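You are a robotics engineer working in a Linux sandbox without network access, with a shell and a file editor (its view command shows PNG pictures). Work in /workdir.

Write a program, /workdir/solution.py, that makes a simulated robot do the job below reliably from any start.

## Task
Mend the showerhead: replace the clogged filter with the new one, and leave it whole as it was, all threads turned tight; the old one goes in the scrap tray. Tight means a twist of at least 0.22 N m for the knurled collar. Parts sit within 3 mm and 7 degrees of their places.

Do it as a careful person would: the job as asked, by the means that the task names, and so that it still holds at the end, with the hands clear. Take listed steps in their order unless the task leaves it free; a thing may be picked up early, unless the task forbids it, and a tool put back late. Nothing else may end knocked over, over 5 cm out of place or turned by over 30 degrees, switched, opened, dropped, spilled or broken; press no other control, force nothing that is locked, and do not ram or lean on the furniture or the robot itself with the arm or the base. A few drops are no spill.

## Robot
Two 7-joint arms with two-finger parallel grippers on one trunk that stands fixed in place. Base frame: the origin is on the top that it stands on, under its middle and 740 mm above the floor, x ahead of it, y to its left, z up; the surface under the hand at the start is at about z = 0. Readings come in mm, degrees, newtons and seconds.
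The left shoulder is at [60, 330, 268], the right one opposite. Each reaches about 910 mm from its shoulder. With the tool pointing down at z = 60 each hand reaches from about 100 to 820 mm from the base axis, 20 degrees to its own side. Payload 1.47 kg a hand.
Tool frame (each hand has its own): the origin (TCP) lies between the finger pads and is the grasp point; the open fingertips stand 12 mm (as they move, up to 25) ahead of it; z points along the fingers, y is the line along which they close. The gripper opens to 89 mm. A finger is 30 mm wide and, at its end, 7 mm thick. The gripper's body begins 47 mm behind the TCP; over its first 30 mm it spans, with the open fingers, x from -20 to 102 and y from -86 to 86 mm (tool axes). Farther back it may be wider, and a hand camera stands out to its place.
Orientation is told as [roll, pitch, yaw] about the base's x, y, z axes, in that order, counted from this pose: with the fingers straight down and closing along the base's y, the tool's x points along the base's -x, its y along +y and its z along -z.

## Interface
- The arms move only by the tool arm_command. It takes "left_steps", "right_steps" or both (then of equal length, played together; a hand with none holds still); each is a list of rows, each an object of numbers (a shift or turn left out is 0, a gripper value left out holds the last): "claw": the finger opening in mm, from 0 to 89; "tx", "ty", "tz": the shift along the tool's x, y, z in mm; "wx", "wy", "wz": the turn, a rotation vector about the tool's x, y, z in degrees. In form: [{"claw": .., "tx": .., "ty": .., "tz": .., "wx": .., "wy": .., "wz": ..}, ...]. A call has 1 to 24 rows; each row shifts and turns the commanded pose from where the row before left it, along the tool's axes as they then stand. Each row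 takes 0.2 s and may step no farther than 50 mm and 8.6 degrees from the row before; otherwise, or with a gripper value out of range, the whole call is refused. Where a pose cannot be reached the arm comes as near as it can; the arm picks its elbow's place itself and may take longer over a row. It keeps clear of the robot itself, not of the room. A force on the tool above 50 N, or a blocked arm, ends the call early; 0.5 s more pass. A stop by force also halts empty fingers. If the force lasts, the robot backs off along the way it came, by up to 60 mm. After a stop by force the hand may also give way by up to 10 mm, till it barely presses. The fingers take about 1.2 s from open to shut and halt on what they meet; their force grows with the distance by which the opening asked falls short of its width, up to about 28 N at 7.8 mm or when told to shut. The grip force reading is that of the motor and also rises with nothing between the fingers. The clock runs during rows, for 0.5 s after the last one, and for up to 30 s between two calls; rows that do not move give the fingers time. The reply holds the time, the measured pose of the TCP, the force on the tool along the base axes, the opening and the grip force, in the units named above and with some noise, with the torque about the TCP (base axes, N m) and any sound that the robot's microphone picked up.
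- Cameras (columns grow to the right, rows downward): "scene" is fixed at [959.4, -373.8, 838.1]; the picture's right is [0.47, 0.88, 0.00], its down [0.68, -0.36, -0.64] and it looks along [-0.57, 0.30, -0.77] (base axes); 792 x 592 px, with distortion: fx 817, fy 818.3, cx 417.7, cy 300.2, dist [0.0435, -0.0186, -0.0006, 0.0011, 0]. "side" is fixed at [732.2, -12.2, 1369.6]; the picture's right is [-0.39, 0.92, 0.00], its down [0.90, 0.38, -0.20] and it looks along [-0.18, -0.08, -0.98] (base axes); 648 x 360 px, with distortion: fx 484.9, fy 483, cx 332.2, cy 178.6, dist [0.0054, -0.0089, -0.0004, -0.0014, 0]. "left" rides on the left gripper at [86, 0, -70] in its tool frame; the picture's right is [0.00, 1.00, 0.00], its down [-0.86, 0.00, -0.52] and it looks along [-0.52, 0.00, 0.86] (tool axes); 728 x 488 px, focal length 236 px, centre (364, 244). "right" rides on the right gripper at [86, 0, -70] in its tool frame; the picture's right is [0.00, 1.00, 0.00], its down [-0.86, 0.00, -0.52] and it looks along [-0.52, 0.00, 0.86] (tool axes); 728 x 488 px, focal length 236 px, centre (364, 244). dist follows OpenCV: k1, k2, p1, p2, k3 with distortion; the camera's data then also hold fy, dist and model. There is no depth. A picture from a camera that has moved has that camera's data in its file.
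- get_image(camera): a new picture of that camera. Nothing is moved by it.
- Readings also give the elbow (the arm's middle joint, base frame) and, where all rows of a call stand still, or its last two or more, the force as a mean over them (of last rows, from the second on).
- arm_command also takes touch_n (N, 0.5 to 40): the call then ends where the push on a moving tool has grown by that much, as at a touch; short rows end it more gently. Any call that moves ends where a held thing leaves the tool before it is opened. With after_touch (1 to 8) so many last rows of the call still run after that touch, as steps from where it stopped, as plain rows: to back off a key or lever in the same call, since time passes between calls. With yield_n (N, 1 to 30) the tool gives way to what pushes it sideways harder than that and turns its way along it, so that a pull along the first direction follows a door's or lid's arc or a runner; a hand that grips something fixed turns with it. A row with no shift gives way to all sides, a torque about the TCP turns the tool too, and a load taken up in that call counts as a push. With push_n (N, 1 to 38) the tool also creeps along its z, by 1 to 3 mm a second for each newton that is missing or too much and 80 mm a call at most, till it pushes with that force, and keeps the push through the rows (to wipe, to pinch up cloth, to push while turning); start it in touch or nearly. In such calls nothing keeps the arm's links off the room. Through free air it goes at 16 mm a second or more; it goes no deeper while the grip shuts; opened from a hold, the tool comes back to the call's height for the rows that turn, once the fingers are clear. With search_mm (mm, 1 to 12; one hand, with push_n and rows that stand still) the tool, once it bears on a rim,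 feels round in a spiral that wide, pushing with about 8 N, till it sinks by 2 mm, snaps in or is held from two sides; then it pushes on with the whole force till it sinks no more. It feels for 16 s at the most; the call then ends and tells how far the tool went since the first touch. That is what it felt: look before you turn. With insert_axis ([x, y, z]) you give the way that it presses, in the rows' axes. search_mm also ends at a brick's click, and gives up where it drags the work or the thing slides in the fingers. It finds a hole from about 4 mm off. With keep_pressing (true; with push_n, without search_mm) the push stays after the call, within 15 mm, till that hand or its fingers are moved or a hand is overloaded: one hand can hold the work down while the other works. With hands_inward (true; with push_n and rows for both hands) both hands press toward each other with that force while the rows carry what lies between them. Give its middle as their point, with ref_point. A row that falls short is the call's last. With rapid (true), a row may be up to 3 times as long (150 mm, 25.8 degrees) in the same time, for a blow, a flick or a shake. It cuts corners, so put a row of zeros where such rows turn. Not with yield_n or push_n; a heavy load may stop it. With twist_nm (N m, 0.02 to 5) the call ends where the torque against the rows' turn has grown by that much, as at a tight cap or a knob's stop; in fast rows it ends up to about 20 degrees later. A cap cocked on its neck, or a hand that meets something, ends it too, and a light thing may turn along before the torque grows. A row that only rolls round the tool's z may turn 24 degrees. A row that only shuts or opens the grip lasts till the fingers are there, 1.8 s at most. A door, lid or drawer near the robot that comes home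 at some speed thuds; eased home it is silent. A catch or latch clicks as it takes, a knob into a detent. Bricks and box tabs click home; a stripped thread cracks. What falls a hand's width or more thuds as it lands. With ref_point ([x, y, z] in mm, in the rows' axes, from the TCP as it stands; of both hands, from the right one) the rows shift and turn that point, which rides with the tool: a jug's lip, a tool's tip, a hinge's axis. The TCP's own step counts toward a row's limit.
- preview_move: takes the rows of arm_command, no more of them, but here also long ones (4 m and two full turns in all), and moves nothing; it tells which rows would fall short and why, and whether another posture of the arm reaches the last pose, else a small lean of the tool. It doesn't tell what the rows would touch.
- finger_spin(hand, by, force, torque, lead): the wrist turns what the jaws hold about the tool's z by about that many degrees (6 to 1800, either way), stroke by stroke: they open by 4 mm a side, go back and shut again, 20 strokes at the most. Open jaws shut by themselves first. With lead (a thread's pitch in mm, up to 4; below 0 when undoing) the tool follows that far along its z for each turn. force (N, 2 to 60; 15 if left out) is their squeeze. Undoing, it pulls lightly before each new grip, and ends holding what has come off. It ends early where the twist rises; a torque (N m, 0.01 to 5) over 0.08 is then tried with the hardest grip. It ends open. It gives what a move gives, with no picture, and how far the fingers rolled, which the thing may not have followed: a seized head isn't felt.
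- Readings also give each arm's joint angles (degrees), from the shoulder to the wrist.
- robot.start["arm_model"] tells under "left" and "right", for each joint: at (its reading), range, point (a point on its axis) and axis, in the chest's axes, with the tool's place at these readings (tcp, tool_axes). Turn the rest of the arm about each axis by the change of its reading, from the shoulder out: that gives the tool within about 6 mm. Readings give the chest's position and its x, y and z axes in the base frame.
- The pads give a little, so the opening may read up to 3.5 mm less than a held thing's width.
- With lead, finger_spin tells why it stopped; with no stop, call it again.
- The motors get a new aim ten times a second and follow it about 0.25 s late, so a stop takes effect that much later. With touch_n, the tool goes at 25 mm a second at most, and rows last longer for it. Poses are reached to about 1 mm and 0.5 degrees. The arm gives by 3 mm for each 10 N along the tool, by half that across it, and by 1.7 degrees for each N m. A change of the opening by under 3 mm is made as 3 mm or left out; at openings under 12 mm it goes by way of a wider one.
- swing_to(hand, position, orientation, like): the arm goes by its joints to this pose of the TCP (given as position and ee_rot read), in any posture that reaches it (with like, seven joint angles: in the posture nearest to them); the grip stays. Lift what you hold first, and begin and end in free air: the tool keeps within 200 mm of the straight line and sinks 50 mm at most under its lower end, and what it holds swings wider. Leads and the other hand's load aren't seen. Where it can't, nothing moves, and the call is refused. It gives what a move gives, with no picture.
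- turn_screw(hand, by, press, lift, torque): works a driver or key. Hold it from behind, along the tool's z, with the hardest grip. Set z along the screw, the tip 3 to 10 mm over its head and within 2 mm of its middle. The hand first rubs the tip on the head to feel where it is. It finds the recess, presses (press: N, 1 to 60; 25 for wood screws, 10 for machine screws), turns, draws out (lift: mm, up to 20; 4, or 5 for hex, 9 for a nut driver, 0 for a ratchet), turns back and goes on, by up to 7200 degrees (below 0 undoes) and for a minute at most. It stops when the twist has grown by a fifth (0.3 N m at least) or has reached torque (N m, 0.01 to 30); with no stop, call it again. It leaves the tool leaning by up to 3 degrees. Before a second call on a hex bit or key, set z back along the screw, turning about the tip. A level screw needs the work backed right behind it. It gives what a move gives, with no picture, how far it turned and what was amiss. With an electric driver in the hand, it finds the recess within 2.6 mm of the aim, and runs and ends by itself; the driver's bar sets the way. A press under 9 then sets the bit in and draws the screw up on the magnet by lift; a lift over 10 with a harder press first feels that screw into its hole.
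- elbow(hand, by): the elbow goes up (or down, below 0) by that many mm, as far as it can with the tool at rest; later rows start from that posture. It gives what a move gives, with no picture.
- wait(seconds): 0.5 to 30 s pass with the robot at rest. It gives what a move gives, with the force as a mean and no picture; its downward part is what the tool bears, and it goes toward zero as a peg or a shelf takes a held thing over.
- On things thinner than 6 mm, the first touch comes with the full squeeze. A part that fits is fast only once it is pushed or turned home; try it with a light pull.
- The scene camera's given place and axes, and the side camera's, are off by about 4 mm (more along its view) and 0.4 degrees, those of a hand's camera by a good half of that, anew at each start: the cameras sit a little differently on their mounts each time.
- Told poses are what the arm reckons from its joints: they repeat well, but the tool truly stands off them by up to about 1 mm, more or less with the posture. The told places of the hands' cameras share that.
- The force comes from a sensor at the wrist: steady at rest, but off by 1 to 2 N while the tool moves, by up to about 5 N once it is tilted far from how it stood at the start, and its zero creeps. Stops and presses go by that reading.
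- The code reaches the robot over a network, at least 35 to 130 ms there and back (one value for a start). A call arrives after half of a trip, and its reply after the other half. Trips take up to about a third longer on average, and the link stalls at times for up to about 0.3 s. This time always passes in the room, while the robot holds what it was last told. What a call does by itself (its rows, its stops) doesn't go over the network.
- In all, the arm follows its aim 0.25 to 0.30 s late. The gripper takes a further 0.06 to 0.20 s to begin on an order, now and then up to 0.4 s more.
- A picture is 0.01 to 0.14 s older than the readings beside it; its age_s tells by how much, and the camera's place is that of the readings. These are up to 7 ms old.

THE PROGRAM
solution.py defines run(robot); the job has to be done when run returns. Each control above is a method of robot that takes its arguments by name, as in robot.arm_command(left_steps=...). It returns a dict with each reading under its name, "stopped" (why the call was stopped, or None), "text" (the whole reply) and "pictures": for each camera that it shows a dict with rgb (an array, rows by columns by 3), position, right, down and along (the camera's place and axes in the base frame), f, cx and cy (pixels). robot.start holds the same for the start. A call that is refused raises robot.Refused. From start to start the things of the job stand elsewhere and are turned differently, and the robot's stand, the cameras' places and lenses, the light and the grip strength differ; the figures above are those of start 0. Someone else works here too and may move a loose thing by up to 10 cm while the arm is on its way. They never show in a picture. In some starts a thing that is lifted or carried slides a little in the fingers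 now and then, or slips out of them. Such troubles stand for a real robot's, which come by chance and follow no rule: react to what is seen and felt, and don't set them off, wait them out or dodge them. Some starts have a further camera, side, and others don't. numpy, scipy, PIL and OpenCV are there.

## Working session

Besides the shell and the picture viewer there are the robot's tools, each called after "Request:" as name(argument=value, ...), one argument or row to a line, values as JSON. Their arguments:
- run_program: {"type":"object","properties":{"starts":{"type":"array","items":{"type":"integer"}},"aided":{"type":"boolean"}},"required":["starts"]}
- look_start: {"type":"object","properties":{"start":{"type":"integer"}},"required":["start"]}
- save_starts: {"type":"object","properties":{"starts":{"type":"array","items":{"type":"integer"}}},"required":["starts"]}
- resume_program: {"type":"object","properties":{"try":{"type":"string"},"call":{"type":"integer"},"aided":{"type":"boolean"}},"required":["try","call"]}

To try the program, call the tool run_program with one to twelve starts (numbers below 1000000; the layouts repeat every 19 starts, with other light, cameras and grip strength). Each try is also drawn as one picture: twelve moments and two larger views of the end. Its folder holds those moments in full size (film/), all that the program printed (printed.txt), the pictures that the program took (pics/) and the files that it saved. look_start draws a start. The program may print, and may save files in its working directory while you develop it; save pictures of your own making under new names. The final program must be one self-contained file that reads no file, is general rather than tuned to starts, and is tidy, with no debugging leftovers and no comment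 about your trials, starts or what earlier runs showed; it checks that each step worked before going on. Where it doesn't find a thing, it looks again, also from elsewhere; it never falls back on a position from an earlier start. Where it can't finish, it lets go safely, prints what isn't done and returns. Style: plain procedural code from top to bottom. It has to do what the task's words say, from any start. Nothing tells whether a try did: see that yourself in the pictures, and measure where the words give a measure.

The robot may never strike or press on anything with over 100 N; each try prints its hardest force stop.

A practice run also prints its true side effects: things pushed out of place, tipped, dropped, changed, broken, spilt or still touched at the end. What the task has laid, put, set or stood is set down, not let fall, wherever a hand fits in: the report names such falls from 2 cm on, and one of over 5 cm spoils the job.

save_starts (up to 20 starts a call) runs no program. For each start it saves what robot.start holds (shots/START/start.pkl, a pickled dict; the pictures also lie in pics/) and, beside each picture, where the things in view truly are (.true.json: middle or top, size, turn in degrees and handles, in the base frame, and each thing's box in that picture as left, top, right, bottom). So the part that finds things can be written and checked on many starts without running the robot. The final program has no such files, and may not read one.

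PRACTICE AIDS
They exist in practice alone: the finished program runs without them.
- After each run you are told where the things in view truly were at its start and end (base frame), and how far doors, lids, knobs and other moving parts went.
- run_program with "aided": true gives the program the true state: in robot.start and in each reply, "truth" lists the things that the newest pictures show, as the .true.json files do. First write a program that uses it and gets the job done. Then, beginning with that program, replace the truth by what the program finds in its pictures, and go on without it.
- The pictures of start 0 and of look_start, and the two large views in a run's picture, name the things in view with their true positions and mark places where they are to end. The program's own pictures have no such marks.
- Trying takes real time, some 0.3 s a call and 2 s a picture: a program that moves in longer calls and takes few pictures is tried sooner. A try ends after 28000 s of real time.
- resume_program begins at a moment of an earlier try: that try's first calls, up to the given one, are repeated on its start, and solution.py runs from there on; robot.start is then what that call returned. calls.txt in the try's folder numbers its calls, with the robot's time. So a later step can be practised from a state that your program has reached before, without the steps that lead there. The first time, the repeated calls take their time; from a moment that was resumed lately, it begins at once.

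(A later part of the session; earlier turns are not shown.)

```bash
cd /workdir; wc -l tmp/src/*; cat tmp/src/10_head.py tmp/src/20_plan.py
```

```text
  132 tmp/src/10_head.py
  210 tmp/src/20_plan.py
  358 tmp/src/30_see.py
  171 tmp/src/40_move.py
  174 tmp/src/50_find.py
  238 tmp/src/60_carry.py
  190 tmp/src/70_job.py
 1473 total
"""Replace the showerhead's clogged filter. Lengths are in mm, angles in degrees, forces in N.

A pose is [x, y, z, roll, pitch, yaw] of the TCP in the base frame; a pitch above zero raises the hand's camera.
"""
from itertools import product
from types import SimpleNamespace

import cv2
import numpy as np
from scipy.optimize import least_squares
from scipy.spatial.transform import Rotation

UP = np.array([0.0, 0.0, 1.0])
TOOL_DOWN = np.diag([-1.0, 1.0, -1.0])
SHOULDER = {"left": np.array([60.0, 330.0, 268.0]), "right": np.array([60.0, -330.0, 268.0])}
OTHER = {"left": "right", "right": "left"}

# Maps of the table: corner, cell size and number of cells each way.
CORNER, CELL, CELLS = np.array([-900.0, -1100.0]), 4.0, 550
MARGINS = (3, 10, 22)
BLOCKED = 1000.0

# Colours as log(red / green) and log(blue / green) under a light that shows the mat in its own colour.
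COLOURS = {"mat": (-0.23, -0.19), "grey": (0.0, 0.0), "wood": (0.21, -0.32), "blue": (-0.44, 0.43),
           "red": (1.0, -0.06), "cream": (0.05, -0.09), "orange": (0.47, -0.45), "brown": (0.14, -0.17)}

# The parts are round, and their heights count from their middles. width: between the pads; grip: where the fingertips
# reach down to; solids: (radius, from, to); rings: the edges that show, (radius, height); paint: rings of its colour;
# dots: radii of the circles of holes on its top. In the showerhead, its middle is at the height entry as it meets the
# part below it, and at the height seat when it is home.
FILTER = dict(radius=18, height=60, width=35, grip=9, entry=111, seat=74, below=None, dots=[],
              solids=[(17.5, -30, 22), (5, 22, 30)],
              rings=[(16.8, 22), (17.4, 14.8), (17.8, -22.4), (18, -30), (3.8, 29.1)],
              paint=[(11, 22), (17.8, 19), (17.8, -27), (2, 30), (5, 26)])
SHAPES = {
    "collar": SimpleNamespace(
        radius=29, height=20.5, width=57, grip=-7.5, entry=121.7, seat=79, below="face", colour=None, dots=[], paint=[],
        solids=[(28.9, -10.2, 10.2)], rings=[(27.4, 10.2), (22.5, 10.2), (28.6, -9.4), (22.5, -10.2)]),
    "face": SimpleNamespace(
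        radius=24.5, height=30.5, width=44, grip=-3.5, entry=121.3, seat=96.2, below="disc", colour="grey",
        dots=[5.05, 11.07, 17.06], paint=[(8, 15.2), (14, 15.2), (22, 8), (22, -4), (22, -15.2)],
        solids=[(22.1, -12.7, 15.2), (24.7, -15.2, -12.7)], rings=[(20.6, 14.9), (24.7, -14.6), (19, -15.2)]),
    "disc": SimpleNamespace(
        radius=18, height=9, width=35, grip=-3.5, entry=108.5, seat=101.5, below="new filter", colour="orange",
        dots=[12.7], paint=[(9, 4.5), (16.5, 4.5), (17.8, 0), (9, -4.5), (16.5, -4.5)],
        solids=[(18, -4.5, 4.5)], rings=[(18, 4.2), (5.5, 3.5), (18, -4), (5.5, -3.5)]),
    "old filter": SimpleNamespace(colour="brown", **FILTER),
    "new filter": SimpleNamespace(colour="blue", **FILTER),
}
THREAD_START, THREAD_PITCH, STROKE_OPENING, TIGHT = 85, 2, 68, 0.4
PLATE_TOP, TRAY_FLOOR, TRAY_RIM, CLUTTER_TOP = 10, 4, 28, 265
LEAFLET_HALF_WIDTH, LEAFLET_HALF_DEPTH, LEAFLET_TOP, LEAFLET_SLOPE = 210, 96, 265, 1.73

job = SimpleNamespace()


class Trouble(Exception):
    """A step did not work, and may be tried again."""


class GiveUp(Exception):
    """The job cannot be finished."""


def unit(v):
    return v / np.maximum(np.linalg.norm(v, axis=-1, keepdims=True), 1e-9)


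def dot(a, b):
    return (a * b).sum(-1)


def heading(degrees):
    a = np.radians(degrees)
    return np.stack([np.cos(a), np.sin(a), 0 * a], -1)


def bearing(v):
    return np.degrees(np.arctan2(v[..., 1], v[..., 0]))


def wrapped(degrees):
    return (degrees + 180) % 360 - 180


def angle_between(a, b):
    return np.degrees(np.arccos(np.clip(dot(a, b), -1, 1)))


def turn(yaw):
    return Rotation.from_euler("z", yaw, degrees=True).as_matrix()


def tool_axes(pose):
    return Rotation.from_euler("xyz", np.asarray(pose)[..., 3:], degrees=True).as_matrix() @ TOOL_DOWN


def poses_at(points, pitch, yaw):
    return np.stack(np.broadcast_arrays(*np.atleast_2d(points).T, 0.0, pitch, yaw), -1)


def raised(pose, by):
    return pose + np.multiply.outer(by, [0, 0, 1, 0, 0, 0])


def ring(radius, z=0.0, count=16):
    return radius * heading(np.arange(count) * 360 / count) + z * UP


def spread(centre, reach, step, axes=np.eye(3)[:2]):
    """A square of points around a centre."""
    span = np.arange(-reach, reach + 0.1, step)
    return centre + np.stack(np.meshgrid(span, span), -1).reshape(-1, 2) @ axes


def frame_of(axis, toward):
    """Axes whose z is the given axis and whose x points as nearly as it can toward a direction."""
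    y = unit(np.cross(axis, toward + np.array([1e-4, 2e-4, 0])))
    return np.stack([np.cross(y, axis), y, axis], -1)


def body_points(name, axis, margin=0):
    """Points on the rims of a part, from its middle."""
    rims = [ring(radius + margin, z) for radius, low, high in SHAPES[name].solids for z in (low, high)]
    return np.vstack(rims) @ frame_of(axis, UP).T


def support(name, axis):
    """How far a part reaches below its middle."""
    return -body_points(name, axis)[:, 2].min()


# ---------------------------------------------------------------- the robot's shape and the room around it

def fingertip(width):
    """How far the fingertips stand ahead of the TCP at this opening."""
    return np.sqrt(55 ** 2 - (width / 2 - 9) ** 2) - 30


def lowest_finger(pose, width):
    """The height of the fingers' lowest corner."""
    pitch = np.radians(pose[..., 4])
    return pose[..., 2] - fingertip(width) * np.cos(pitch) - 15 * abs(np.sin(pitch))


def clear_height(pose):
    """The height from which on a hand or its load passes over the parts near this pose."""
    return np.where(np.linalg.norm(pose[..., :2] - job.head[:2], axis=-1) < 105, 128.0, 75.0)


def hand_boxes(width):
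    """The hand as boxes (low corner, high corner) in the tool's axes: four for the fingers, two for their links."""
    half, end = width / 2, fingertip(width)
    boxes = []
    for x, inner, outer, back, front in ((15, half, half + 8, end - 18, end), (15, half, half + 14, end - 45, end - 18),
                                         (18, half * 0.8, max(58, half + 42), -90, end - 45)):
        boxes += [((-x, side * inner, back), (x, side * outer, front)) for side in (1, -1)]
    return boxes + [((-36, -58, -150), (36, 58, -55)), ((30, -16, -110), (104, 16, -58)),
                    ((-60, -22, -125), (-25, 22, -75)), ((-42, -42, -200), (42, 42, -150))]


def box_points(low, high, step=20):
    counts = [int(np.ceil(abs(b - a) / step)) + 1 for a, b in zip(low, high)]
    index = np.indices(counts).reshape(3, -1).T
    last = np.array(counts) - 1
    outside = ((index == 0) | (index == last)).any(1)
    return np.array(low) + index[outside] / last * (np.array(high) - low)


def arm_model(hand, poses):
    """For poses reached with the elbow up: the arm's balls (x, y, z, radius) and its leeway to any limit."""
    axes = tool_axes(poses)
    x, z = axes[..., 0], axes[..., 2]
    centre = poses[:, :3] - 247 * z - SHOULDER[hand]
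    wrist = centre
    for _ in range(5):
        out = unit(wrist * [1, 1, 0])
        across = np.cross(UP, out)
        span = np.linalg.norm(wrist, axis=1)
        fit = np.clip(span, 100, 648)
        upper = np.arctan2(dot(wrist, out), wrist[:, 2]) - np.arccos((fit ** 2 - 34716) / (595.4 * fit))
        fore = upper + np.arccos((fit ** 2 - 211967) / 209104) + np.radians(12.75)
        forearm = np.sin(fore)[:, None] * out + np.cos(fore)[:, None] * UP
        hinge = np.cross(forearm, z)
        bend = np.degrees(np.arctan2(dot(hinge, across), dot(forearm, z)))
        hinge = hinge + 0.05 * across
        offset = unit(np.cross(z, hinge))
        wrist = centre - 76 * offset
    azimuth = bearing(out)
    leeway = np.min([(640 - span) / 2, (span - 140) / 2, 166 - angle_between(x, offset), 2 * (bend - 4),
                     165 - np.abs(azimuth), 120 - np.degrees(upper), dot(wrist, out) - 100], axis=0)
    elbow = 297.7 * (np.sin(upper)[:, None] * out + np.cos(upper)[:, None] * UP)
    balls = [(elbow * t, 62) for t in (0.3, 0.65, 1)] + [(wrist - forearm * d, 55) for d in (270, 200, 130, 60, 0)]
    balls += [(centre + z * d, r) for d, r in ((0, 55), (80, 52), (155, 72), (220, 62))]
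    balls += [(centre + 172 * z + 85 * x, 30)]
    return np.stack([np.c_[p + SHOULDER[hand], np.full(len(p), r)] for p, r in balls], 1), leeway


def cell_of(points):
    return np.clip(np.rint((np.asarray(points)[..., :2] - CORNER) / CELL).astype(np.int32), 0, CELLS - 1)


def map_at(grid, points):
    cell = cell_of(points)
    return grid[cell[..., 0], cell[..., 1]]


def cell_centres():
    return (CORNER + CELL * np.indices((CELLS, CELLS)).transpose(1, 2, 0)).astype(np.float32)


def grown(grid, by):
    size = 2 * int(np.ceil(by / CELL)) + 1
    return cv2.dilate(grid, cv2.getStructuringElement(cv2.MORPH_ELLIPSE, (size, size)))


def in_axes_of(place, points):
    """Coordinates of points along and across a thing that stands at place = (x, y, yaw)."""
    local = (points[..., :2] - place[:2]) @ turn(place[2])[:2, :2]
    return local[..., 0], local[..., 1]


def stand_heights():
    """Heights of the robot's own mast and columns."""
    x, y = cell_centres().transpose(2, 0, 1)
    heights = 70.0 * (np.hypot(x, y) < 47)
    heights[(x > -108) & (x < 70) & (abs(y) < 29)] = 116
    pole = (x < 22) & (x > -260) & (abs(y) < 23)
    heights[pole] = np.maximum(heights, 116 + (22 - x) / 0.26)[pole]
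    for shoulder in SHOULDER.values():
        away = np.hypot(x - shoulder[0], y - shoulder[1])
        heights[(x > -45) & (x < 60) & (abs(y - shoulder[1]) < 30)] = 75
        heights[away < 65] = np.maximum(heights, 12)[away < 65]
        heights[away < 50] = 200
    return heights.astype(np.float32)


def set_room(heights):
    """Keeps the heights of what stands fixed, grown by each margin."""
    job.room = {m: grown(np.where(heights > 0, heights + m, 0).astype(np.float32), m) for m in MARGINS + (55,)}


def height_map(margin, skip):
    """The room's heights with the showerhead, the tray and the loose parts put in, but for those in skip."""
    posts = []
    if job.head is not None and "head" not in skip:
        posts = [(job.head, 32, 112)] + [(job.head, 65, PLATE_TOP)] * (margin > MARGINS[0])
    for name, part in job.parts.items():
        if part.where in ("table", "tray") and name not in skip:
            posts += [(centre, radius, top) for centre, radius, top in outline_posts(name, part)]
    heights = job.room[margin].copy()
    for centre, radius, top in posts:
        (i, j), n = cell_of(centre), int((radius + margin) / CELL) + 1
        patch = np.s_[max(i - n, 0):i + n + 1, max(j - n, 0):j + n + 1]
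        inside = np.linalg.norm(job.cells[patch] - centre[:2], axis=-1) < radius + margin
        heights[patch] = np.maximum(heights[patch], inside * (top + margin))
    if job.tray is not None:
        (i, j), n = cell_of(job.tray), int((85 + margin) / CELL)
        patch = np.s_[max(i - n, 0):i + n + 1, max(j - n, 0):j + n + 1]
        u, v = in_axes_of(job.tray, job.cells[patch])
        rim = abs(np.maximum(abs(u) - 63, abs(v) - 48)) < 2 + margin
        heights[patch] = np.maximum(heights[patch], rim * (TRAY_RIM + margin))
    return heights


def outline_posts(name, part):
    """Upright cylinders (middle, radius, top) that cover a part however it lies."""
    shape = SHAPES[name]
    upright = abs(part.axis[2])
    lying = np.sqrt(max(0, 1 - upright ** 2))
    top = part.centre[2] + upright * shape.height / 2 + lying * shape.radius
    reach = lying * max(shape.height / 2 - shape.radius / 2, 0) * unit(part.axis * [1, 1, 0])
    return [(part.centre + side * reach, shape.radius + 3 * lying, top) for side in (1, -1)]


def pose_costs(hand, poses, width, skip=(), load=None):
    """0 for poses with plenty of room, more for tight ones, BLOCKED for those that hit something or are out of reach."""
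    poses = np.atleast_2d(poses)
    balls, leeway = arm_model(hand, poses)
    costs = np.where(leeway < 0, BLOCKED, np.clip(12 - leeway, 0, None) / 4)
    links = balls[:, 3:9]
    costs[(links[..., 2] < np.maximum(map_at(job.room[55], links), 75)).any(1)] = BLOCKED
    inside = map_at(job.inside, balls)
    costs += 3 * (inside[:, 2:] < 30).any(1) + BLOCKED * (inside[:, 7:] < -120).any(1)
    live = np.flatnonzero(costs < BLOCKED)
    boxes = [box_points(*box) for box in hand_boxes(width)] + ([load] if load is not None else [])
    fingers = sum(len(points) for points in boxes[:4])
    points = poses[live, None, :3] + np.vstack(boxes) @ tool_axes(poses[live]).transpose(0, 2, 1)
    cell, z = cell_of(points), points[..., 2]
    costs[live] += BLOCKED * ((z[:, :fingers] < -2).any(1) | (z[:, fingers:] < 5).any(1))
    for margin, cost in zip(MARGINS, (BLOCKED, 4, 1)):
        heights = height_map(margin, skip)[cell[..., 0], cell[..., 1]]
        costs[live] += cost * ((heights > 0) & (z < heights)).any(1)
    return np.minimum(costs, BLOCKED)


def arm_gaps(hand, poses, other_poses):
    """The least distance between this arm at any of the poses and the other arm, for each of its poses."""
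    mine = arm_model(hand, np.atleast_2d(poses))[0].reshape(-1, 4)
    others = arm_model(OTHER[hand], np.atleast_2d(other_poses))[0]
    return np.array([(np.linalg.norm(balls[:, None, :3] - mine[:, :3], axis=-1) - balls[:, 3:] - mine[:, 3]).min()
                     for balls in others])


def between(corners, step, degrees):
    """Poses along straight lines through the corners, the first one left out."""
    poses = []
    for a, b in zip(corners, corners[1:]):
        count = int(np.ceil(max(np.linalg.norm((b - a)[:3]) / step, np.linalg.norm((b - a)[3:]) / degrees, 1)))
        poses += [a + (b - a) * (i + 1) / count for i in range(count)]
    return np.array(poses)


def plan_routes(hand, goal, width, load=None, mind_other=False):
    """Clear ways from where the hand is to the goal, as lists of corner poses, the best first."""
    start, found = job.aim[hand], []
    turns = [t for t in wrapped(goal[5] - start[5]) + np.array([-360, 0, 360]) if abs(t) < 420]
    for scatter in (0, 120, 260, 400):
        for turning, lift, shape in product(turns, (0, 30, 70, 130, 200, 300), range(4)):
            end, top = np.r_[goal[:5], start[5] + turning], max(start[2], goal[2]) + lift
            a, b = raised(start, top - start[2]), raised(end, top - end[2])
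            via = (a + b) / 2
            if scatter:
                via += job.dice.uniform(-1, 1, 6) * [scatter, scatter, 0, 0, 0, (abs(turning) + scatter / 3) / 2]
                via[3:5] *= job.dice.integers(2)
            route = [start, *([a, via, b], [a, via], [via, b], [via])[shape], end]
            poses = between(route, 15, 8)
            if (arm_model(hand, poses[len(poses) // 6:])[1] < 0).any():
                continue
            costs = pose_costs(hand, poses, width, load=load)
            leaving = np.argmax(costs < BLOCKED)
            if leaving > 6 or (costs[leaving:] >= BLOCKED).any():
                continue
            if mind_other and arm_gaps(OTHER[hand], job.aim[OTHER[hand]], poses[3:]).min(initial=99) < 10:
                continue
            found.append((len(costs) + 2 * costs[leaving:].sum() + 20 * leaving, costs[leaving:].max(), route))
        found.sort(key=lambda item: item[0])
        if found and (found[0][1] < 4 or scatter):
            break
    return [route for _, _, route in found]
```

```bash
cd /workdir; cat tmp/src/30_see.py tmp/src/40_move.py
```

```text
# ---------------------------------------------------------------- pictures

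def project(view, points):
    """Pixel coordinates and depths of points of the base frame."""
    local = (points - view.eye.astype(points.dtype)) @ view.axes.T.astype(points.dtype)
    depth = np.maximum(local[..., 2], 5)
    x, y = local[..., 0] / depth, local[..., 1] / depth
    if view.distortion is not None:
        k1, k2, p1, p2, k3 = map(float, view.distortion)
        r = np.minimum(x * x + y * y, 1)
        gain = 1 + r * (k1 + r * (k2 + r * k3))
        x, y = x * gain + 2 * p1 * x * y + p2 * (r + 2 * x * x), y * gain + 2 * p2 * x * y + p1 * (r + 2 * y * y)
    return np.stack([x * view.fx + view.cx, y * view.fy + view.cy], -1), depth


def sample(image, pixels):
    flat = np.clip(pixels, -9, 9999).reshape(-1, 2).astype(np.float32)
    padded = np.resize(flat, (len(flat) // 1024 + 1, 1024, 2))
    values = cv2.remap(image, padded, None, cv2.INTER_LINEAR)
    return values.reshape(-1, *image.shape[2:])[:len(flat)].reshape(pixels.shape[:-1] + image.shape[2:])


def in_sight(view, points):
    """Pixel coordinates of points, and whether each is in the picture with nothing known in front of it."""
    pixels, depth = project(view, points)
    return pixels, (depth > 20) & (sample(view.nearness, pixels) * depth < 1) & (sample(view.frame, pixels) > 0.99)


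def hide(view, points, nearness=None):
    """Marks what lies behind the convex body with these corners as hidden."""
    pixels, depth = project(view, points)
    if depth.min() > 5:
        mask = np.zeros(view.frame.shape, np.uint8)
        cv2.fillConvexPoly(mask, cv2.convexHull(np.clip(pixels, -9999, 9999).astype(np.int32)), 1)
        np.maximum(view.nearness, nearness or 1 / depth.mean(), out=view.nearness, where=mask > 0)


def hide_robot(view, camera):
    ball = unit(box_points((-1, -1, -1), (1, 1, 1), 1))
    for hand, shoulder in SHOULDER.items():
        if hand != camera:
            for *centre, radius in arm_model(hand, tool_pose(hand)[None])[0][0]:
                hide(view, centre + 1.15 * radius * ball)
        for z, radius in ((0, 58), (60, 50), (120, 55), (180, 65), (240, 70)):
            hide(view, shoulder * [1, 1, 0] + np.vstack([ring(radius, z), ring(radius, z + 60)]))
    hide(view, np.vstack([ring(47), ring(47, 85)]))
    hide(view, box_points((-108, -30, 85), (72, 30, 116), 200))
    for z in range(110, 900, 130):
        hide(view, np.vstack([ring(24, h) - [0.26 * (h - 110), 0, 0] for h in (z, z + 130)]))
    if camera in SHOULDER:
        for low, high in hand_boxes(job.reading[camera + "_width"])[:6]:
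            corners = box_points(np.maximum(low, [-99, -99, -62]), high, 200)
            hide(view, view.tcp + corners @ view.tool.T, 1)
        view.nearness[int(view.cy + 0.77 * view.fy):] = 1


def leaflet_points(across, z):
    """Points of the leaflet's slanted board, in its own axes."""
    across, z = (a.ravel() for a in np.meshgrid(across, z))
    return np.stack([across, z / LEAFLET_SLOPE - LEAFLET_HALF_DEPTH, z], -1)


def hide_things(view, subject):
    """Marks what lies behind the leaflet, the showerhead and the parts other than the subject as hidden."""
    if job.leaflet is not None:
        for across in np.arange(-LEAFLET_HALF_WIDTH, LEAFLET_HALF_WIDTH, 70):
            for z in np.arange(0, LEAFLET_TOP, 53):
                tile = leaflet_points([across - 5, across + 75], [z, z + 58])
                hide(view, tile @ turn(job.leaflet[2]).T + job.leaflet * [1, 1, 0], 1)
    if job.head is not None and subject != "head" and (subject is None or job.parts[subject].where != "head"):
        hide(view, job.head + np.vstack([ring(34, 10), ring(30, 85), ring(22, 110)]))
    for name, part in job.parts.items():
        if name != subject and part.where in ("table", "tray", "hand"):
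            centre, axis = part_pose(name)
            hide(view, centre + body_points(name, axis, 3))


def make_view(camera, picture, subject=None):
    """A picture with its camera's data, its colours and edges, and a map of what is hidden in it."""
    rgb = np.asarray(picture["rgb"], np.float32)
    view = SimpleNamespace(
        eye=np.array(picture["position"], float), distortion=picture.get("dist"), colours={},
        axes=np.array([picture["right"], picture["down"], picture["along"]], float),
        fx=float(picture["f"]), fy=float(picture.get("fy", picture["f"])),
        cx=float(picture["cx"]) - 0.5, cy=float(picture["cy"]) - 0.5, rgb=cv2.GaussianBlur(rgb, (0, 0), 0.6),
        frame=np.ones(rgb.shape[:2], np.float32), nearness=np.zeros(rgb.shape[:2], np.float32))
    if camera in SHOULDER:
        place, axes = job.mount[camera]
        view.tool = view.axes.T @ axes
        view.tcp = view.eye - view.tool @ place
        view.eye = view.eye + view.tool @ job.mount_error[camera]

    level = np.log(cv2.GaussianBlur(rgb, (0, 0), 0.9) + 8)
    chroma = level[..., ::2] - level[..., 1:2]
    some, mat = chroma[::4, ::4].reshape(-1, 2), np.array(COLOURS["mat"])
    for within in (0.16, 0.1, 0.08):
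        close = np.linalg.norm(some - mat, axis=1) < within
        mat = np.median(some[close], 0) if close.sum() > 200 else mat
    view.chroma = chroma - (mat - COLOURS["mat"]).astype(np.float32)
    view.light = level[..., 1] - np.median(level[::4, ::4, 1].ravel()[close] if close.any() else level)

    red = view.rgb[..., 0]
    view.dark = 1 - red / (cv2.morphologyEx(red, cv2.MORPH_CLOSE, np.ones((11, 11), np.uint8)) + 1)
    gx, gy = (cv2.Sobel(level, cv2.CV_32F, *order) / 8 for order in ((1, 0), (0, 1)))
    xx, yy, xy = (cv2.GaussianBlur(dot(a, b), (0, 0), 0.9) for a, b in ((gx, gx), (gy, gy), (gx, gy)))
    weak = 0.0006 + 4 * np.median((xx + yy)[::4, ::4].ravel()[close] if close.any() else 0)
    view.edges = np.dstack([xx - yy, 2 * xy]) / (xx + yy + weak)[..., None].astype(np.float32)
    hide_robot(view, camera)
    hide_things(view, subject)
    return view


def look(camera, subject=None):
    return make_view(camera, job.robot.get_image(camera=camera)["pictures"][camera], subject)


def colour_map(view, colour):
    """How well each pixel fits a colour, from 0 to 1; with no colour, how much of an edge it shows."""
    if colour is None:
        return np.linalg.norm(view.edges, axis=-1)
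    if colour not in view.colours:
        target = np.array(COLOURS[colour], np.float32)
        off, strength = view.chroma - target, np.linalg.norm(target)
        along = off @ unit(target)
        misfit = (dot(off, off) - along ** 2) / (0.055 + 0.08 * strength) ** 2 + (along / (0.055 + 0.22 * strength)) ** 2
        darkest = {"cream": -0.3, "grey": -1.0}.get(colour, -1.6)
        view.colours[colour] = (np.exp(-misfit / 2) * np.clip((view.light - darkest) / 0.3, 0, 1)).astype(np.float32)
    return view.colours[colour]


def top_view(views, colour, z, near, reach):
    """Maps of a colour at the height z, within reach of a place: its mean over the views, and its highest value."""
    (i0, j0), (i1, j1) = cell_of(np.array(near[:2]) - reach), cell_of(np.array(near[:2]) + reach)
    patch = np.s_[i0:i1 + 1, j0:j1 + 1]
    points = np.dstack([job.cells[patch], np.full_like(job.cells[patch][..., 0], z)])
    total, count, highest = np.zeros((3, CELLS, CELLS), np.float32)
    for view in views:
        pixels, seen = in_sight(view, points)
        value = sample(colour_map(view, colour), pixels) * seen
        total[patch] += value
        count[patch] += seen
        highest[patch] = np.maximum(highest[patch], value)
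    return (total + 0.06) / (count + 0.2), highest


def match(views, layers, near, reach, step, yaws):
    """The place (x, y, yaw) where layers of (colour, points at one height, weight) fit best, and their score."""
    size = reach + max(np.abs(points[:, :2]).max() for _, points, _ in layers)
    maps = {key: top_view(views, *key, near, size)[0] for key in {(colour, p[0, 2]) for colour, p, _ in layers}}
    span = np.arange(-reach, reach + 1, step)
    places = np.stack(np.meshgrid(near[0] + span, near[1] + span, yaws), -1).reshape(-1, 3)
    places = places[map_at(job.inside, places) > 30]
    steps = np.array([step, step, yaws[1] - yaws[0] if len(yaws) > 1 else 0])
    for _ in range(4):
        along, across, scores = heading(places[:, 2]), heading(places[:, 2] + 90), 0
        for colour, points, weight in layers:
            for x, y, z in points:
                scores += weight / len(points) * map_at(maps[colour, z], places + x * along + y * across)
        best = places[np.argsort(-scores)[:12]]
        steps = steps / 2
        places = (best[:, None] + (np.indices((5, 5, 5)).reshape(3, -1).T - 2) * steps).reshape(-1, 3)
    return best[0], scores.max()


def rectangle(half_x, half_y, z, step):
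    points = box_points((-half_x, -half_y, -step), (half_x, half_y, step), step)
    return points[points[:, 2] == 0] + z * UP


def find_head(views):
    layers = [("wood", ring(43, PLATE_TOP, 24), 0.4), ("grey", np.vstack([ring(6, 111, 4), ring(15, 111, 8)]), 0.3),
              ("mat", ring(82, 0, 24), 0.3)]
    place, score = match(views, layers, (350, 0), 800, 10, [0])
    return place * [1, 1, 0] if score > 0.45 else None


def find_tray(views, near=(350, 0), reach=800):
    layers = [("red", rectangle(60, 45, TRAY_RIM, 12), 0.5), ("red", rectangle(54, 39, 0, 12), 0.5),
              ("red", rectangle(70, 55, TRAY_RIM, 12), -0.3), ("red", rectangle(68, 53, 0, 12), -0.3)]
    place, score = match(views, layers, near, reach, 16, np.arange(0, 180, 20))
    return place if score > 0.3 else None


def find_leaflet(views):
    inside, outside = np.arange(-200, 201, 25), [-228, 228]
    layers = [("mat", np.c_[inside, np.full(len(inside), -LEAFLET_HALF_DEPTH - 14), 0 * inside], 0.25),
              ("mat", leaflet_points(inside, [10]), -0.25)]
    for z in (10, 70, 135, 200, 255):
        layers += [("cream", leaflet_points(inside, [z]), 0.15), ("cream", leaflet_points(outside, [z]), -0.06)]
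    place, score = match(views, layers, (200, 0), 750, 30, np.arange(0, 360, 10))
    return place if score > 0.35 else None


def map_table(views):
    """Adds the mat that the views show to what is known of it, and maps how far inside its outline each cell lies."""
    job.mat |= top_view(views, "mat", 0, (200, 0), 1100)[1] > 0.6
    mat = 1 - grown(1 - job.mat.astype(np.uint8), 8)
    labels = cv2.connectedComponents(grown(mat, 40))[1]
    own = (labels == np.bincount(labels[mat > 0]).argmax()) & (mat > 0)
    table = np.zeros((CELLS, CELLS), np.uint8)
    cv2.fillConvexPoly(table, cv2.convexHull(cv2.findNonZero(own.astype(np.uint8))), 1)
    job.inside = CELL * (cv2.distanceTransform(table, cv2.DIST_L2, 5) - cv2.distanceTransform(1 - table, cv2.DIST_L2, 5))


def map_obstacles():
    """Works out what stands in the way; where neither mat nor a known thing was seen, something tall may stand."""
    heights = stand_heights()
    if job.leaflet is not None:
        across, back = in_axes_of(job.leaflet, job.cells)
        board = (abs(across) < LEAFLET_HALF_WIDTH + 5) & (abs(back) < LEAFLET_HALF_DEPTH + 4)
        slope = np.clip((back + LEAFLET_HALF_DEPTH + 6) * LEAFLET_SLOPE, 0, LEAFLET_TOP + 4)
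        heights = np.maximum(heights, board * slope).astype(np.float32)
    parts = [(part.centre, 60) for part in job.parts.values() if part.where == "table"]
    for thing, radius in [(job.head, 105), (job.tray, 110)] + parts:
        if thing is not None:
            job.mat |= np.linalg.norm(job.cells - thing[:2], axis=-1) < radius
    explained = job.mat | (grown(heights, 30) > 0) | (job.inside < 0)
    clutter = grown(1 - grown(explained.astype(np.uint8), 12), 16) > 0
    set_room(np.maximum(heights, CLUTTER_TOP * clutter).astype(np.float32))


def unhidden(shape, points, eye):
    """Which points of a part, in its own axes, the part itself leaves in sight from the eye."""
    rays = eye - points
    rise = np.where(abs(rays[:, 2]) < 1e-6, 1e-6, rays[:, 2])
    clear = np.ones(len(points), bool)
    for radius, low, high in shape.solids:
        ends = np.sort([(low + 1 - points[:, 2]) / rise, (high - 1 - points[:, 2]) / rise], axis=0).clip(0, 1)
        nearest = np.clip(-dot(points[:, :2], rays[:, :2]) / dot(rays[:, :2], rays[:, :2]), *ends)
        inside = np.linalg.norm(points[:, :2] + nearest[:, None] * rays[:, :2], axis=1) < radius - 0.5
        clear &= ~(inside & (ends[1] > ends[0]))
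    return clear


def outline(name, centre, axis, eye, spacing):
    """What shows of a part: points on its edges, the edges' directions, and points of its colour."""
    shape, frame = SHAPES[name], frame_of(axis, eye - centre)
    eye = (eye - centre) @ frame
    points = [ring(radius, z, int(6.3 * radius / spacing) + 4) for radius, z in shape.rings]
    directions = [unit(np.cross(UP, p)) for p in points]
    for radius, low, high in shape.solids:
        if eye[0] > radius:
            graze = np.degrees(np.arccos(radius / eye[0]))
            heights = np.arange(low + spacing / 2, high, spacing)[:, None] * UP
            points += [radius * heading(side * graze) + heights for side in (1, -1)]
            directions += [UP + 0 * heights] * 2
    points, directions = np.vstack(points), np.vstack(directions)
    paint = np.vstack([np.zeros((0, 3))] + [ring(radius, z, 12) for radius, z in shape.paint])
    clear = unhidden(shape, points, eye)
    if job.parts[name].where == "head":
        clear &= points[:, 2] > shape.rings[0][1] - 1
    return points[clear] @ frame.T, directions[clear] @ frame.T, paint[unhidden(shape, paint, eye)] @ frame.T


def edge_normals(view, points, directions):
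    pixels, seen = in_sight(view, points)
    along = unit(project(view, points + 0.1 * directions)[0] - pixels)
    return pixels, along[..., ::-1] * [1, -1], seen


def shows_dots(view, name, centre, axis):
    return bool(SHAPES[name].dots) and angle_between(axis, unit(view.eye - centre)) < 62


def dottedness(view, name, centres, axis):
    """How clearly the circles of dots show on a part's top, from 0 to 1."""
    shape, frame = SHAPES[name], frame_of(axis, view.eye - centres[0])
    on, off = (np.vstack([ring(radius + shift, shape.height / 2, 29) for radius in shape.dots]) @ frame.T
               for shift in (0, -3))
    on, off = (np.minimum(sample(view.dark, project(view, centres[:, None] + p)[0]), 0.4).mean(1) for p in (on, off))
    return np.clip((on - off) / 0.12, 0, 1)


def part_scores(view, name, centres, axis, spacing=4.0):
    """How well the picture shows the part at each of the centres, from 0 to about 1."""
    points, directions, paint = outline(name, centres.mean(0), axis, view.eye, spacing)
    pixels, normals, seen = edge_normals(view, centres[:, None] + points, directions)
    edges, (nx, ny) = sample(view.edges, pixels), np.moveaxis(normals, -1, 0)
    agreement = (edges[..., 0] * (nx * nx - ny * ny) + edges[..., 1] * 2 * nx * ny) * seen
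    scores = agreement.sum(1) / np.maximum(seen.sum(1), 0.6 * len(points))
    if shows_dots(view, name, centres.mean(0), axis):
        scores = 0.65 * scores + 0.35 * dottedness(view, name, centres, axis)
    if len(paint):
        pixels, seen = in_sight(view, centres[:, None] + paint)
        coloured = (sample(colour_map(view, SHAPES[name].colour), pixels) * seen).sum(1)
        scores *= np.clip(0.3 + 1.5 * coloured / np.maximum(seen.sum(1), 0.5 * len(paint)), 0, 1)
    return scores


def edge_marks(view, name, centre, axis, reach):
    """Points of a part's outline with the pixels of the edges near them, the edges' normals and their weights."""
    points, directions, _ = outline(name, centre, axis, view.eye, 1.5)
    pixels, normals, seen = edge_normals(view, centre + points, directions)
    offsets = np.arange(-reach - 1, reach + 1.1, 0.5)
    profile = sample(view.rgb, pixels[:, None] + offsets[:, None] * normals[:, None])
    slope, offsets = np.linalg.norm(profile[:, 2:] - profile[:, :-2], axis=-1), offsets[1:-1]
    peaks = (slope[:, 1:-1] >= slope[:, :-2]) & (slope[:, 1:-1] > slope[:, 2:])
    merit = peaks * slope[:, 1:-1] / (slope[:, 1:-1] + 10) * np.exp(-(offsets[1:-1] / reach) ** 2)
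    rows, best = np.arange(len(points)), merit.argmax(1) + 1
    before, at, after = (slope[rows, best + i] for i in (-1, 0, 1))
    shift = offsets[best] + np.clip(0.25 * (after - before) / np.maximum(2 * at - before - after, 1e-3), -0.3, 0.3)
    return points, pixels + shift[:, None] * normals, normals, seen * peaks.any(1) * at / (at + 12)


def dot_marks(view, name, centre, axis):
    """The same for the dark dots on the top of the face or the disc, each taken to lie on one of its circles."""
    shape, top = SHAPES[name], centre + axis * SHAPES[name].height / 2
    if not shows_dots(view, name, centre, axis):
        return np.zeros((0, 3)), np.zeros((0, 2)), np.zeros((0, 2)), np.zeros(0)
    rim = project(view, top + ring(shape.dots[-1] + 3) @ frame_of(axis, view.eye - centre).T)[0]
    dark = view.dark * cv2.fillConvexPoly(np.zeros(view.dark.shape, np.uint8), np.int32(np.rint(rim)), 1)
    dark = np.maximum(dark - max(0.15, 0.5 * dark.max()), 0)
    count, labels = cv2.connectedComponents((dark > 0).astype(np.uint8), connectivity=4)
    rows, columns = np.nonzero(dark)
    mass, u, v = (np.bincount(labels[rows, columns], dark[rows, columns] * a, count)[1:] for a in (1, columns, rows))
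    pixels = np.c_[u / mass, v / mass]
    rays = np.c_[(pixels - (view.cx, view.cy)) / (view.fx, view.fy), np.ones(len(pixels))] @ view.axes
    spots = view.eye - top + rays * (dot(top - view.eye, axis) / dot(rays, axis))[:, None]
    off = abs(np.linalg.norm(spots, axis=1)[:, None] - shape.dots)
    points = top + unit(spots) * np.array(shape.dots)[off.argmin(1), None]
    _, normals, seen = edge_normals(view, points, unit(np.cross(axis, spots)))
    return points - centre, pixels, normals, 2.5 * seen * (off.min(1) < 2)


def refine(view, name, centre, axis, give, frame=np.eye(3)):
    """Draws a part's pose onto the picture's edges. give: how far it may shift along and turn about the frame's axes."""
    def moved(change):
        change = change * give
        return centre + frame @ change[:3], Rotation.from_rotvec(frame @ change[3:], degrees=True)

    def misfit(change):
        middle, rotation = moved(change)
        off = weights * dot(project(view, middle + rotation.apply(points))[0] - pixels, normals)
        return np.r_[off / np.sqrt(np.sqrt(1 + (off / (0.15 * reach)) ** 4)), 1.5 * change]

    change = np.zeros(6)
    for reach in (4, 3, 2, 2):
        middle, rotation = moved(change)
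        pose = view, name, middle, rotation.apply(axis)
        points, pixels, normals, weights = map(np.concatenate, zip(edge_marks(*pose, reach), dot_marks(*pose)))
        points = rotation.inv().apply(points)
        change = least_squares(misfit, change, max_nfev=8).x
    middle, rotation = moved(change)
    return middle, rotation.apply(axis)


def best_fit(view, name, guesses, give, frame=np.eye(3)):
    """Of guesses (centres, axis), the pose that the picture bears out best: (score, centre, axis)."""
    ranked = []
    for centres, axis in guesses:
        scores = part_scores(view, name, centres, axis)
        ranked.append((scores.max(), centres[scores.argmax()], axis))
    ranked.sort(key=lambda item: -item[0])
    fits = [refine(view, name, centre, axis, np.array(give), frame) for _, centre, axis in ranked[:5]]
    scored = [(part_scores(view, name, centre[None], axis, 2)[0], centre, axis) for centre, axis in fits]
    return max(scored, key=lambda item: item[0])


# ---------------------------------------------------------------- moving the arms

def tool_pose(hand):
    """The measured pose, with its yaw counted on from the one last asked for."""
    pose = np.array([*job.reading[hand + "_position"], *job.reading[hand + "_ee_rot"]], float)
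    if hand in job.aim:
        pose[5] = job.aim[hand][5] + wrapped(pose[5] - job.aim[hand][5])
    return pose


def part_pose(name):
    """A part's middle and axis in the base frame, also while it is held."""
    part = job.parts[name]
    if part.where != "hand":
        return part.centre, part.axis
    pose = tool_pose(part.hand)
    return pose[:3] + tool_axes(pose) @ part.centre, tool_axes(pose) @ part.axis


def held_by(hand):
    return next((name for name, part in job.parts.items() if part.where == "hand" and part.hand == hand), None)


def leave(name, where):
    """Notes that a part is no longer in the hand."""
    part = job.parts[name]
    part.centre, part.axis = part_pose(name)
    part.where = where


def call(control, **arguments):
    try:
        reply = getattr(job.robot, control)(**arguments)
    except job.robot.Refused as refusal:
        raise Trouble(f"the robot refused a call: {refusal}")
    if control != "preview_move":
        job.reading.update((key, value) for key, value in reply.items() if key.startswith(("left_", "right_")))
    return reply


def rows_along(poses):
    rows = []
    for a, b in zip(poses, poses[1:]):
        axes = tool_axes(a)
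        step = [*((b - a)[:3] @ axes), *Rotation.from_matrix(axes.T @ tool_axes(b)).as_rotvec(degrees=True)]
        rows.append(dict(zip(("tx", "ty", "tz", "wx", "wy", "wz"), map(float, step))))
    return rows


def check_hold(hand):
    """Raises Trouble if the part that the hand held has left it."""
    name = held_by(hand)
    if name and job.reading[hand + "_width"] < job.parts[name].width - 6:
        call("wait", seconds=2)
        if job.reading[hand + "_width"] < 4:
            leave(name, "lost")
            raise Trouble(f"the {name} slipped out of the fingers")
        job.parts[name].width = job.reading[hand + "_width"]


def move(hand, *corners, claw=None, step=40, **options):
    """Sets the jaws, then goes in straight lines through the corners. True if a touch or twist, as asked, ended it."""
    corners = np.array([job.aim[hand], *corners], float)
    corners[:, 5] = np.unwrap(corners[:, 5], period=360)
    poses = np.vstack([corners[0], between(corners, step, 8.2)])
    for first in range(0, len(poses) - 1, 23):
        path = poses[first:first + 24]
        rows = ([{"claw": float(claw)}] if claw and not first else []) + rows_along(path)
        reply = call("arm_command", **{hand + "_steps": rows}, **options)
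        stopped = reply["stopped"] or ""
        job.aim[hand] = path[-1]
        if "row's line" in stopped:
            line = np.vstack([path[0], between(path, 0.2, 0.2)])
            job.aim[hand] = line[np.argmin(np.linalg.norm(line - tool_pose(hand), axis=1))]
        elif stopped or any("out of reach" in key for key in reply):
            job.aim[hand] = tool_pose(hand)
            check_hold(hand)
            raise Trouble(f"the {hand} arm was held up: {stopped or 'out of reach'}")
        check_hold(hand)
        if stopped:
            return True
    return False


def set_jaws(hand, opening):
    call("arm_command", **{hand + "_steps": [{"claw": float(opening)}]})
    return job.reading[hand + "_width"]


def raise_elbow(hand):
    """Puts the elbow up, where the routes take it to be, if it has strayed."""
    if np.linalg.norm(job.reading[hand + "_elbow"] - arm_model(hand, job.aim[hand][None])[0][0, 2, :3]) > 70:
        call("elbow", hand=hand, by=200)
        job.aim[hand] = tool_pose(hand)
        check_hold(hand)


def follow(hand, route):
    """Takes a route through free air, with a short halt at each corner. False if the arm tells that it cannot."""
    dense = np.vstack([route[0], between(route, 10, 4)])
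    some = dense[np.unique(np.linspace(0, len(dense) - 1, 25).round().astype(int))]
    if "every row is in reach" not in call("preview_move", **{hand + "_steps": rows_along(some)})["text"]:
        return False
    corners = [route[0]] + [b for a, b in zip(route, route[1:]) if abs(b - a).max() > 0.01]
    step = 25 if held_by(hand) else 40
    move(hand, *between(np.repeat(corners, 2, axis=0), step - 0.1, 8)[len(corners) > 1:], step=step)
    job.aim[hand] = job.aim[hand] + 0.4 * (tool_pose(hand) - job.aim[hand])
    return True


def lookouts(hand, target):
    """Poses high over the table with the hand's camera toward a point, and what speaks against each."""
    places = spread(SHOULDER[hand] * [1, 1, 0], 650, 50)
    places = places[map_at(job.inside, places) > 40]
    poses = np.vstack([poses_at(places + z * UP, 0, bearing(target - places)) for z in (340, 420)])
    costs = pose_costs(hand, poses, 89) + np.linalg.norm(poses[:, :3] - job.aim[hand][:3], axis=1) / 150
    return poses[costs < BLOCKED], costs[costs < BLOCKED]


def make_way(hand, path):
    """Takes the idle hand away from a path of the other one."""
    raise_elbow(hand)
    poses, costs = lookouts(hand, job.head if job.head is not None else path[-1][:3])
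    gaps = arm_gaps(OTHER[hand], path, poses)
    costs = costs + np.clip(200 - gaps, 0, None) / 20 + BLOCKED * (gaps < 30)
    for i in np.argsort(costs)[:8]:
        if costs[i] < BLOCKED:
            for route in plan_routes(hand, poses[i], job.reading[hand + "_width"], mind_other=True)[:2]:
                if follow(hand, route):
                    return
    raise Trouble(f"the {hand} arm cannot get out of the way")


def travel(hand, goal, then=None):
    """Takes the hand to a pose in free air by a clear route; the other arm makes way, also for the pose after it."""
    raise_elbow(hand)
    name, load = held_by(hand), None
    if name:
        load = job.parts[name].centre + body_points(name, job.parts[name].axis)
    for route in plan_routes(hand, goal, job.reading[hand + "_width"], load)[:4]:
        path = np.vstack([between(route, 50, 25), goal if then is None else then])
        if arm_gaps(hand, path, job.aim[OTHER[hand]])[0] < 25:
            make_way(OTHER[hand], path)
        if follow(hand, route):
            return
    raise Trouble(f"the {hand} hand finds no way to {goal.round()}")


def look_toward(hand, target):
    """Takes the hand to a high place from which its camera sees a point well; it stays put if there is none."""
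    poses, costs = lookouts(hand, target)
    costs += abs(np.linalg.norm((poses[:, :3] - target)[:, :2], axis=1) - 180) / 40
    costs += np.clip(60 - arm_gaps(OTHER[hand], job.aim[OTHER[hand]], poses), 0, None) / 10
    for i in np.argsort(costs)[:3]:
        try:
            return travel(hand, poses[i])
        except Trouble:
            continue


def rise(hand):
    """Takes the hand straight up until it and what it holds are clear of the parts."""
    pose = job.aim[hand]
    lowest = lowest_finger(pose, job.reading[hand + "_width"])
    if held_by(hand):
        centre, axis = part_pose(held_by(hand))
        lowest = min(lowest, centre[2] - support(held_by(hand), axis))
    if lowest < clear_height(pose):
        move(hand, raised(pose, clear_height(pose) - lowest), step=15)
```

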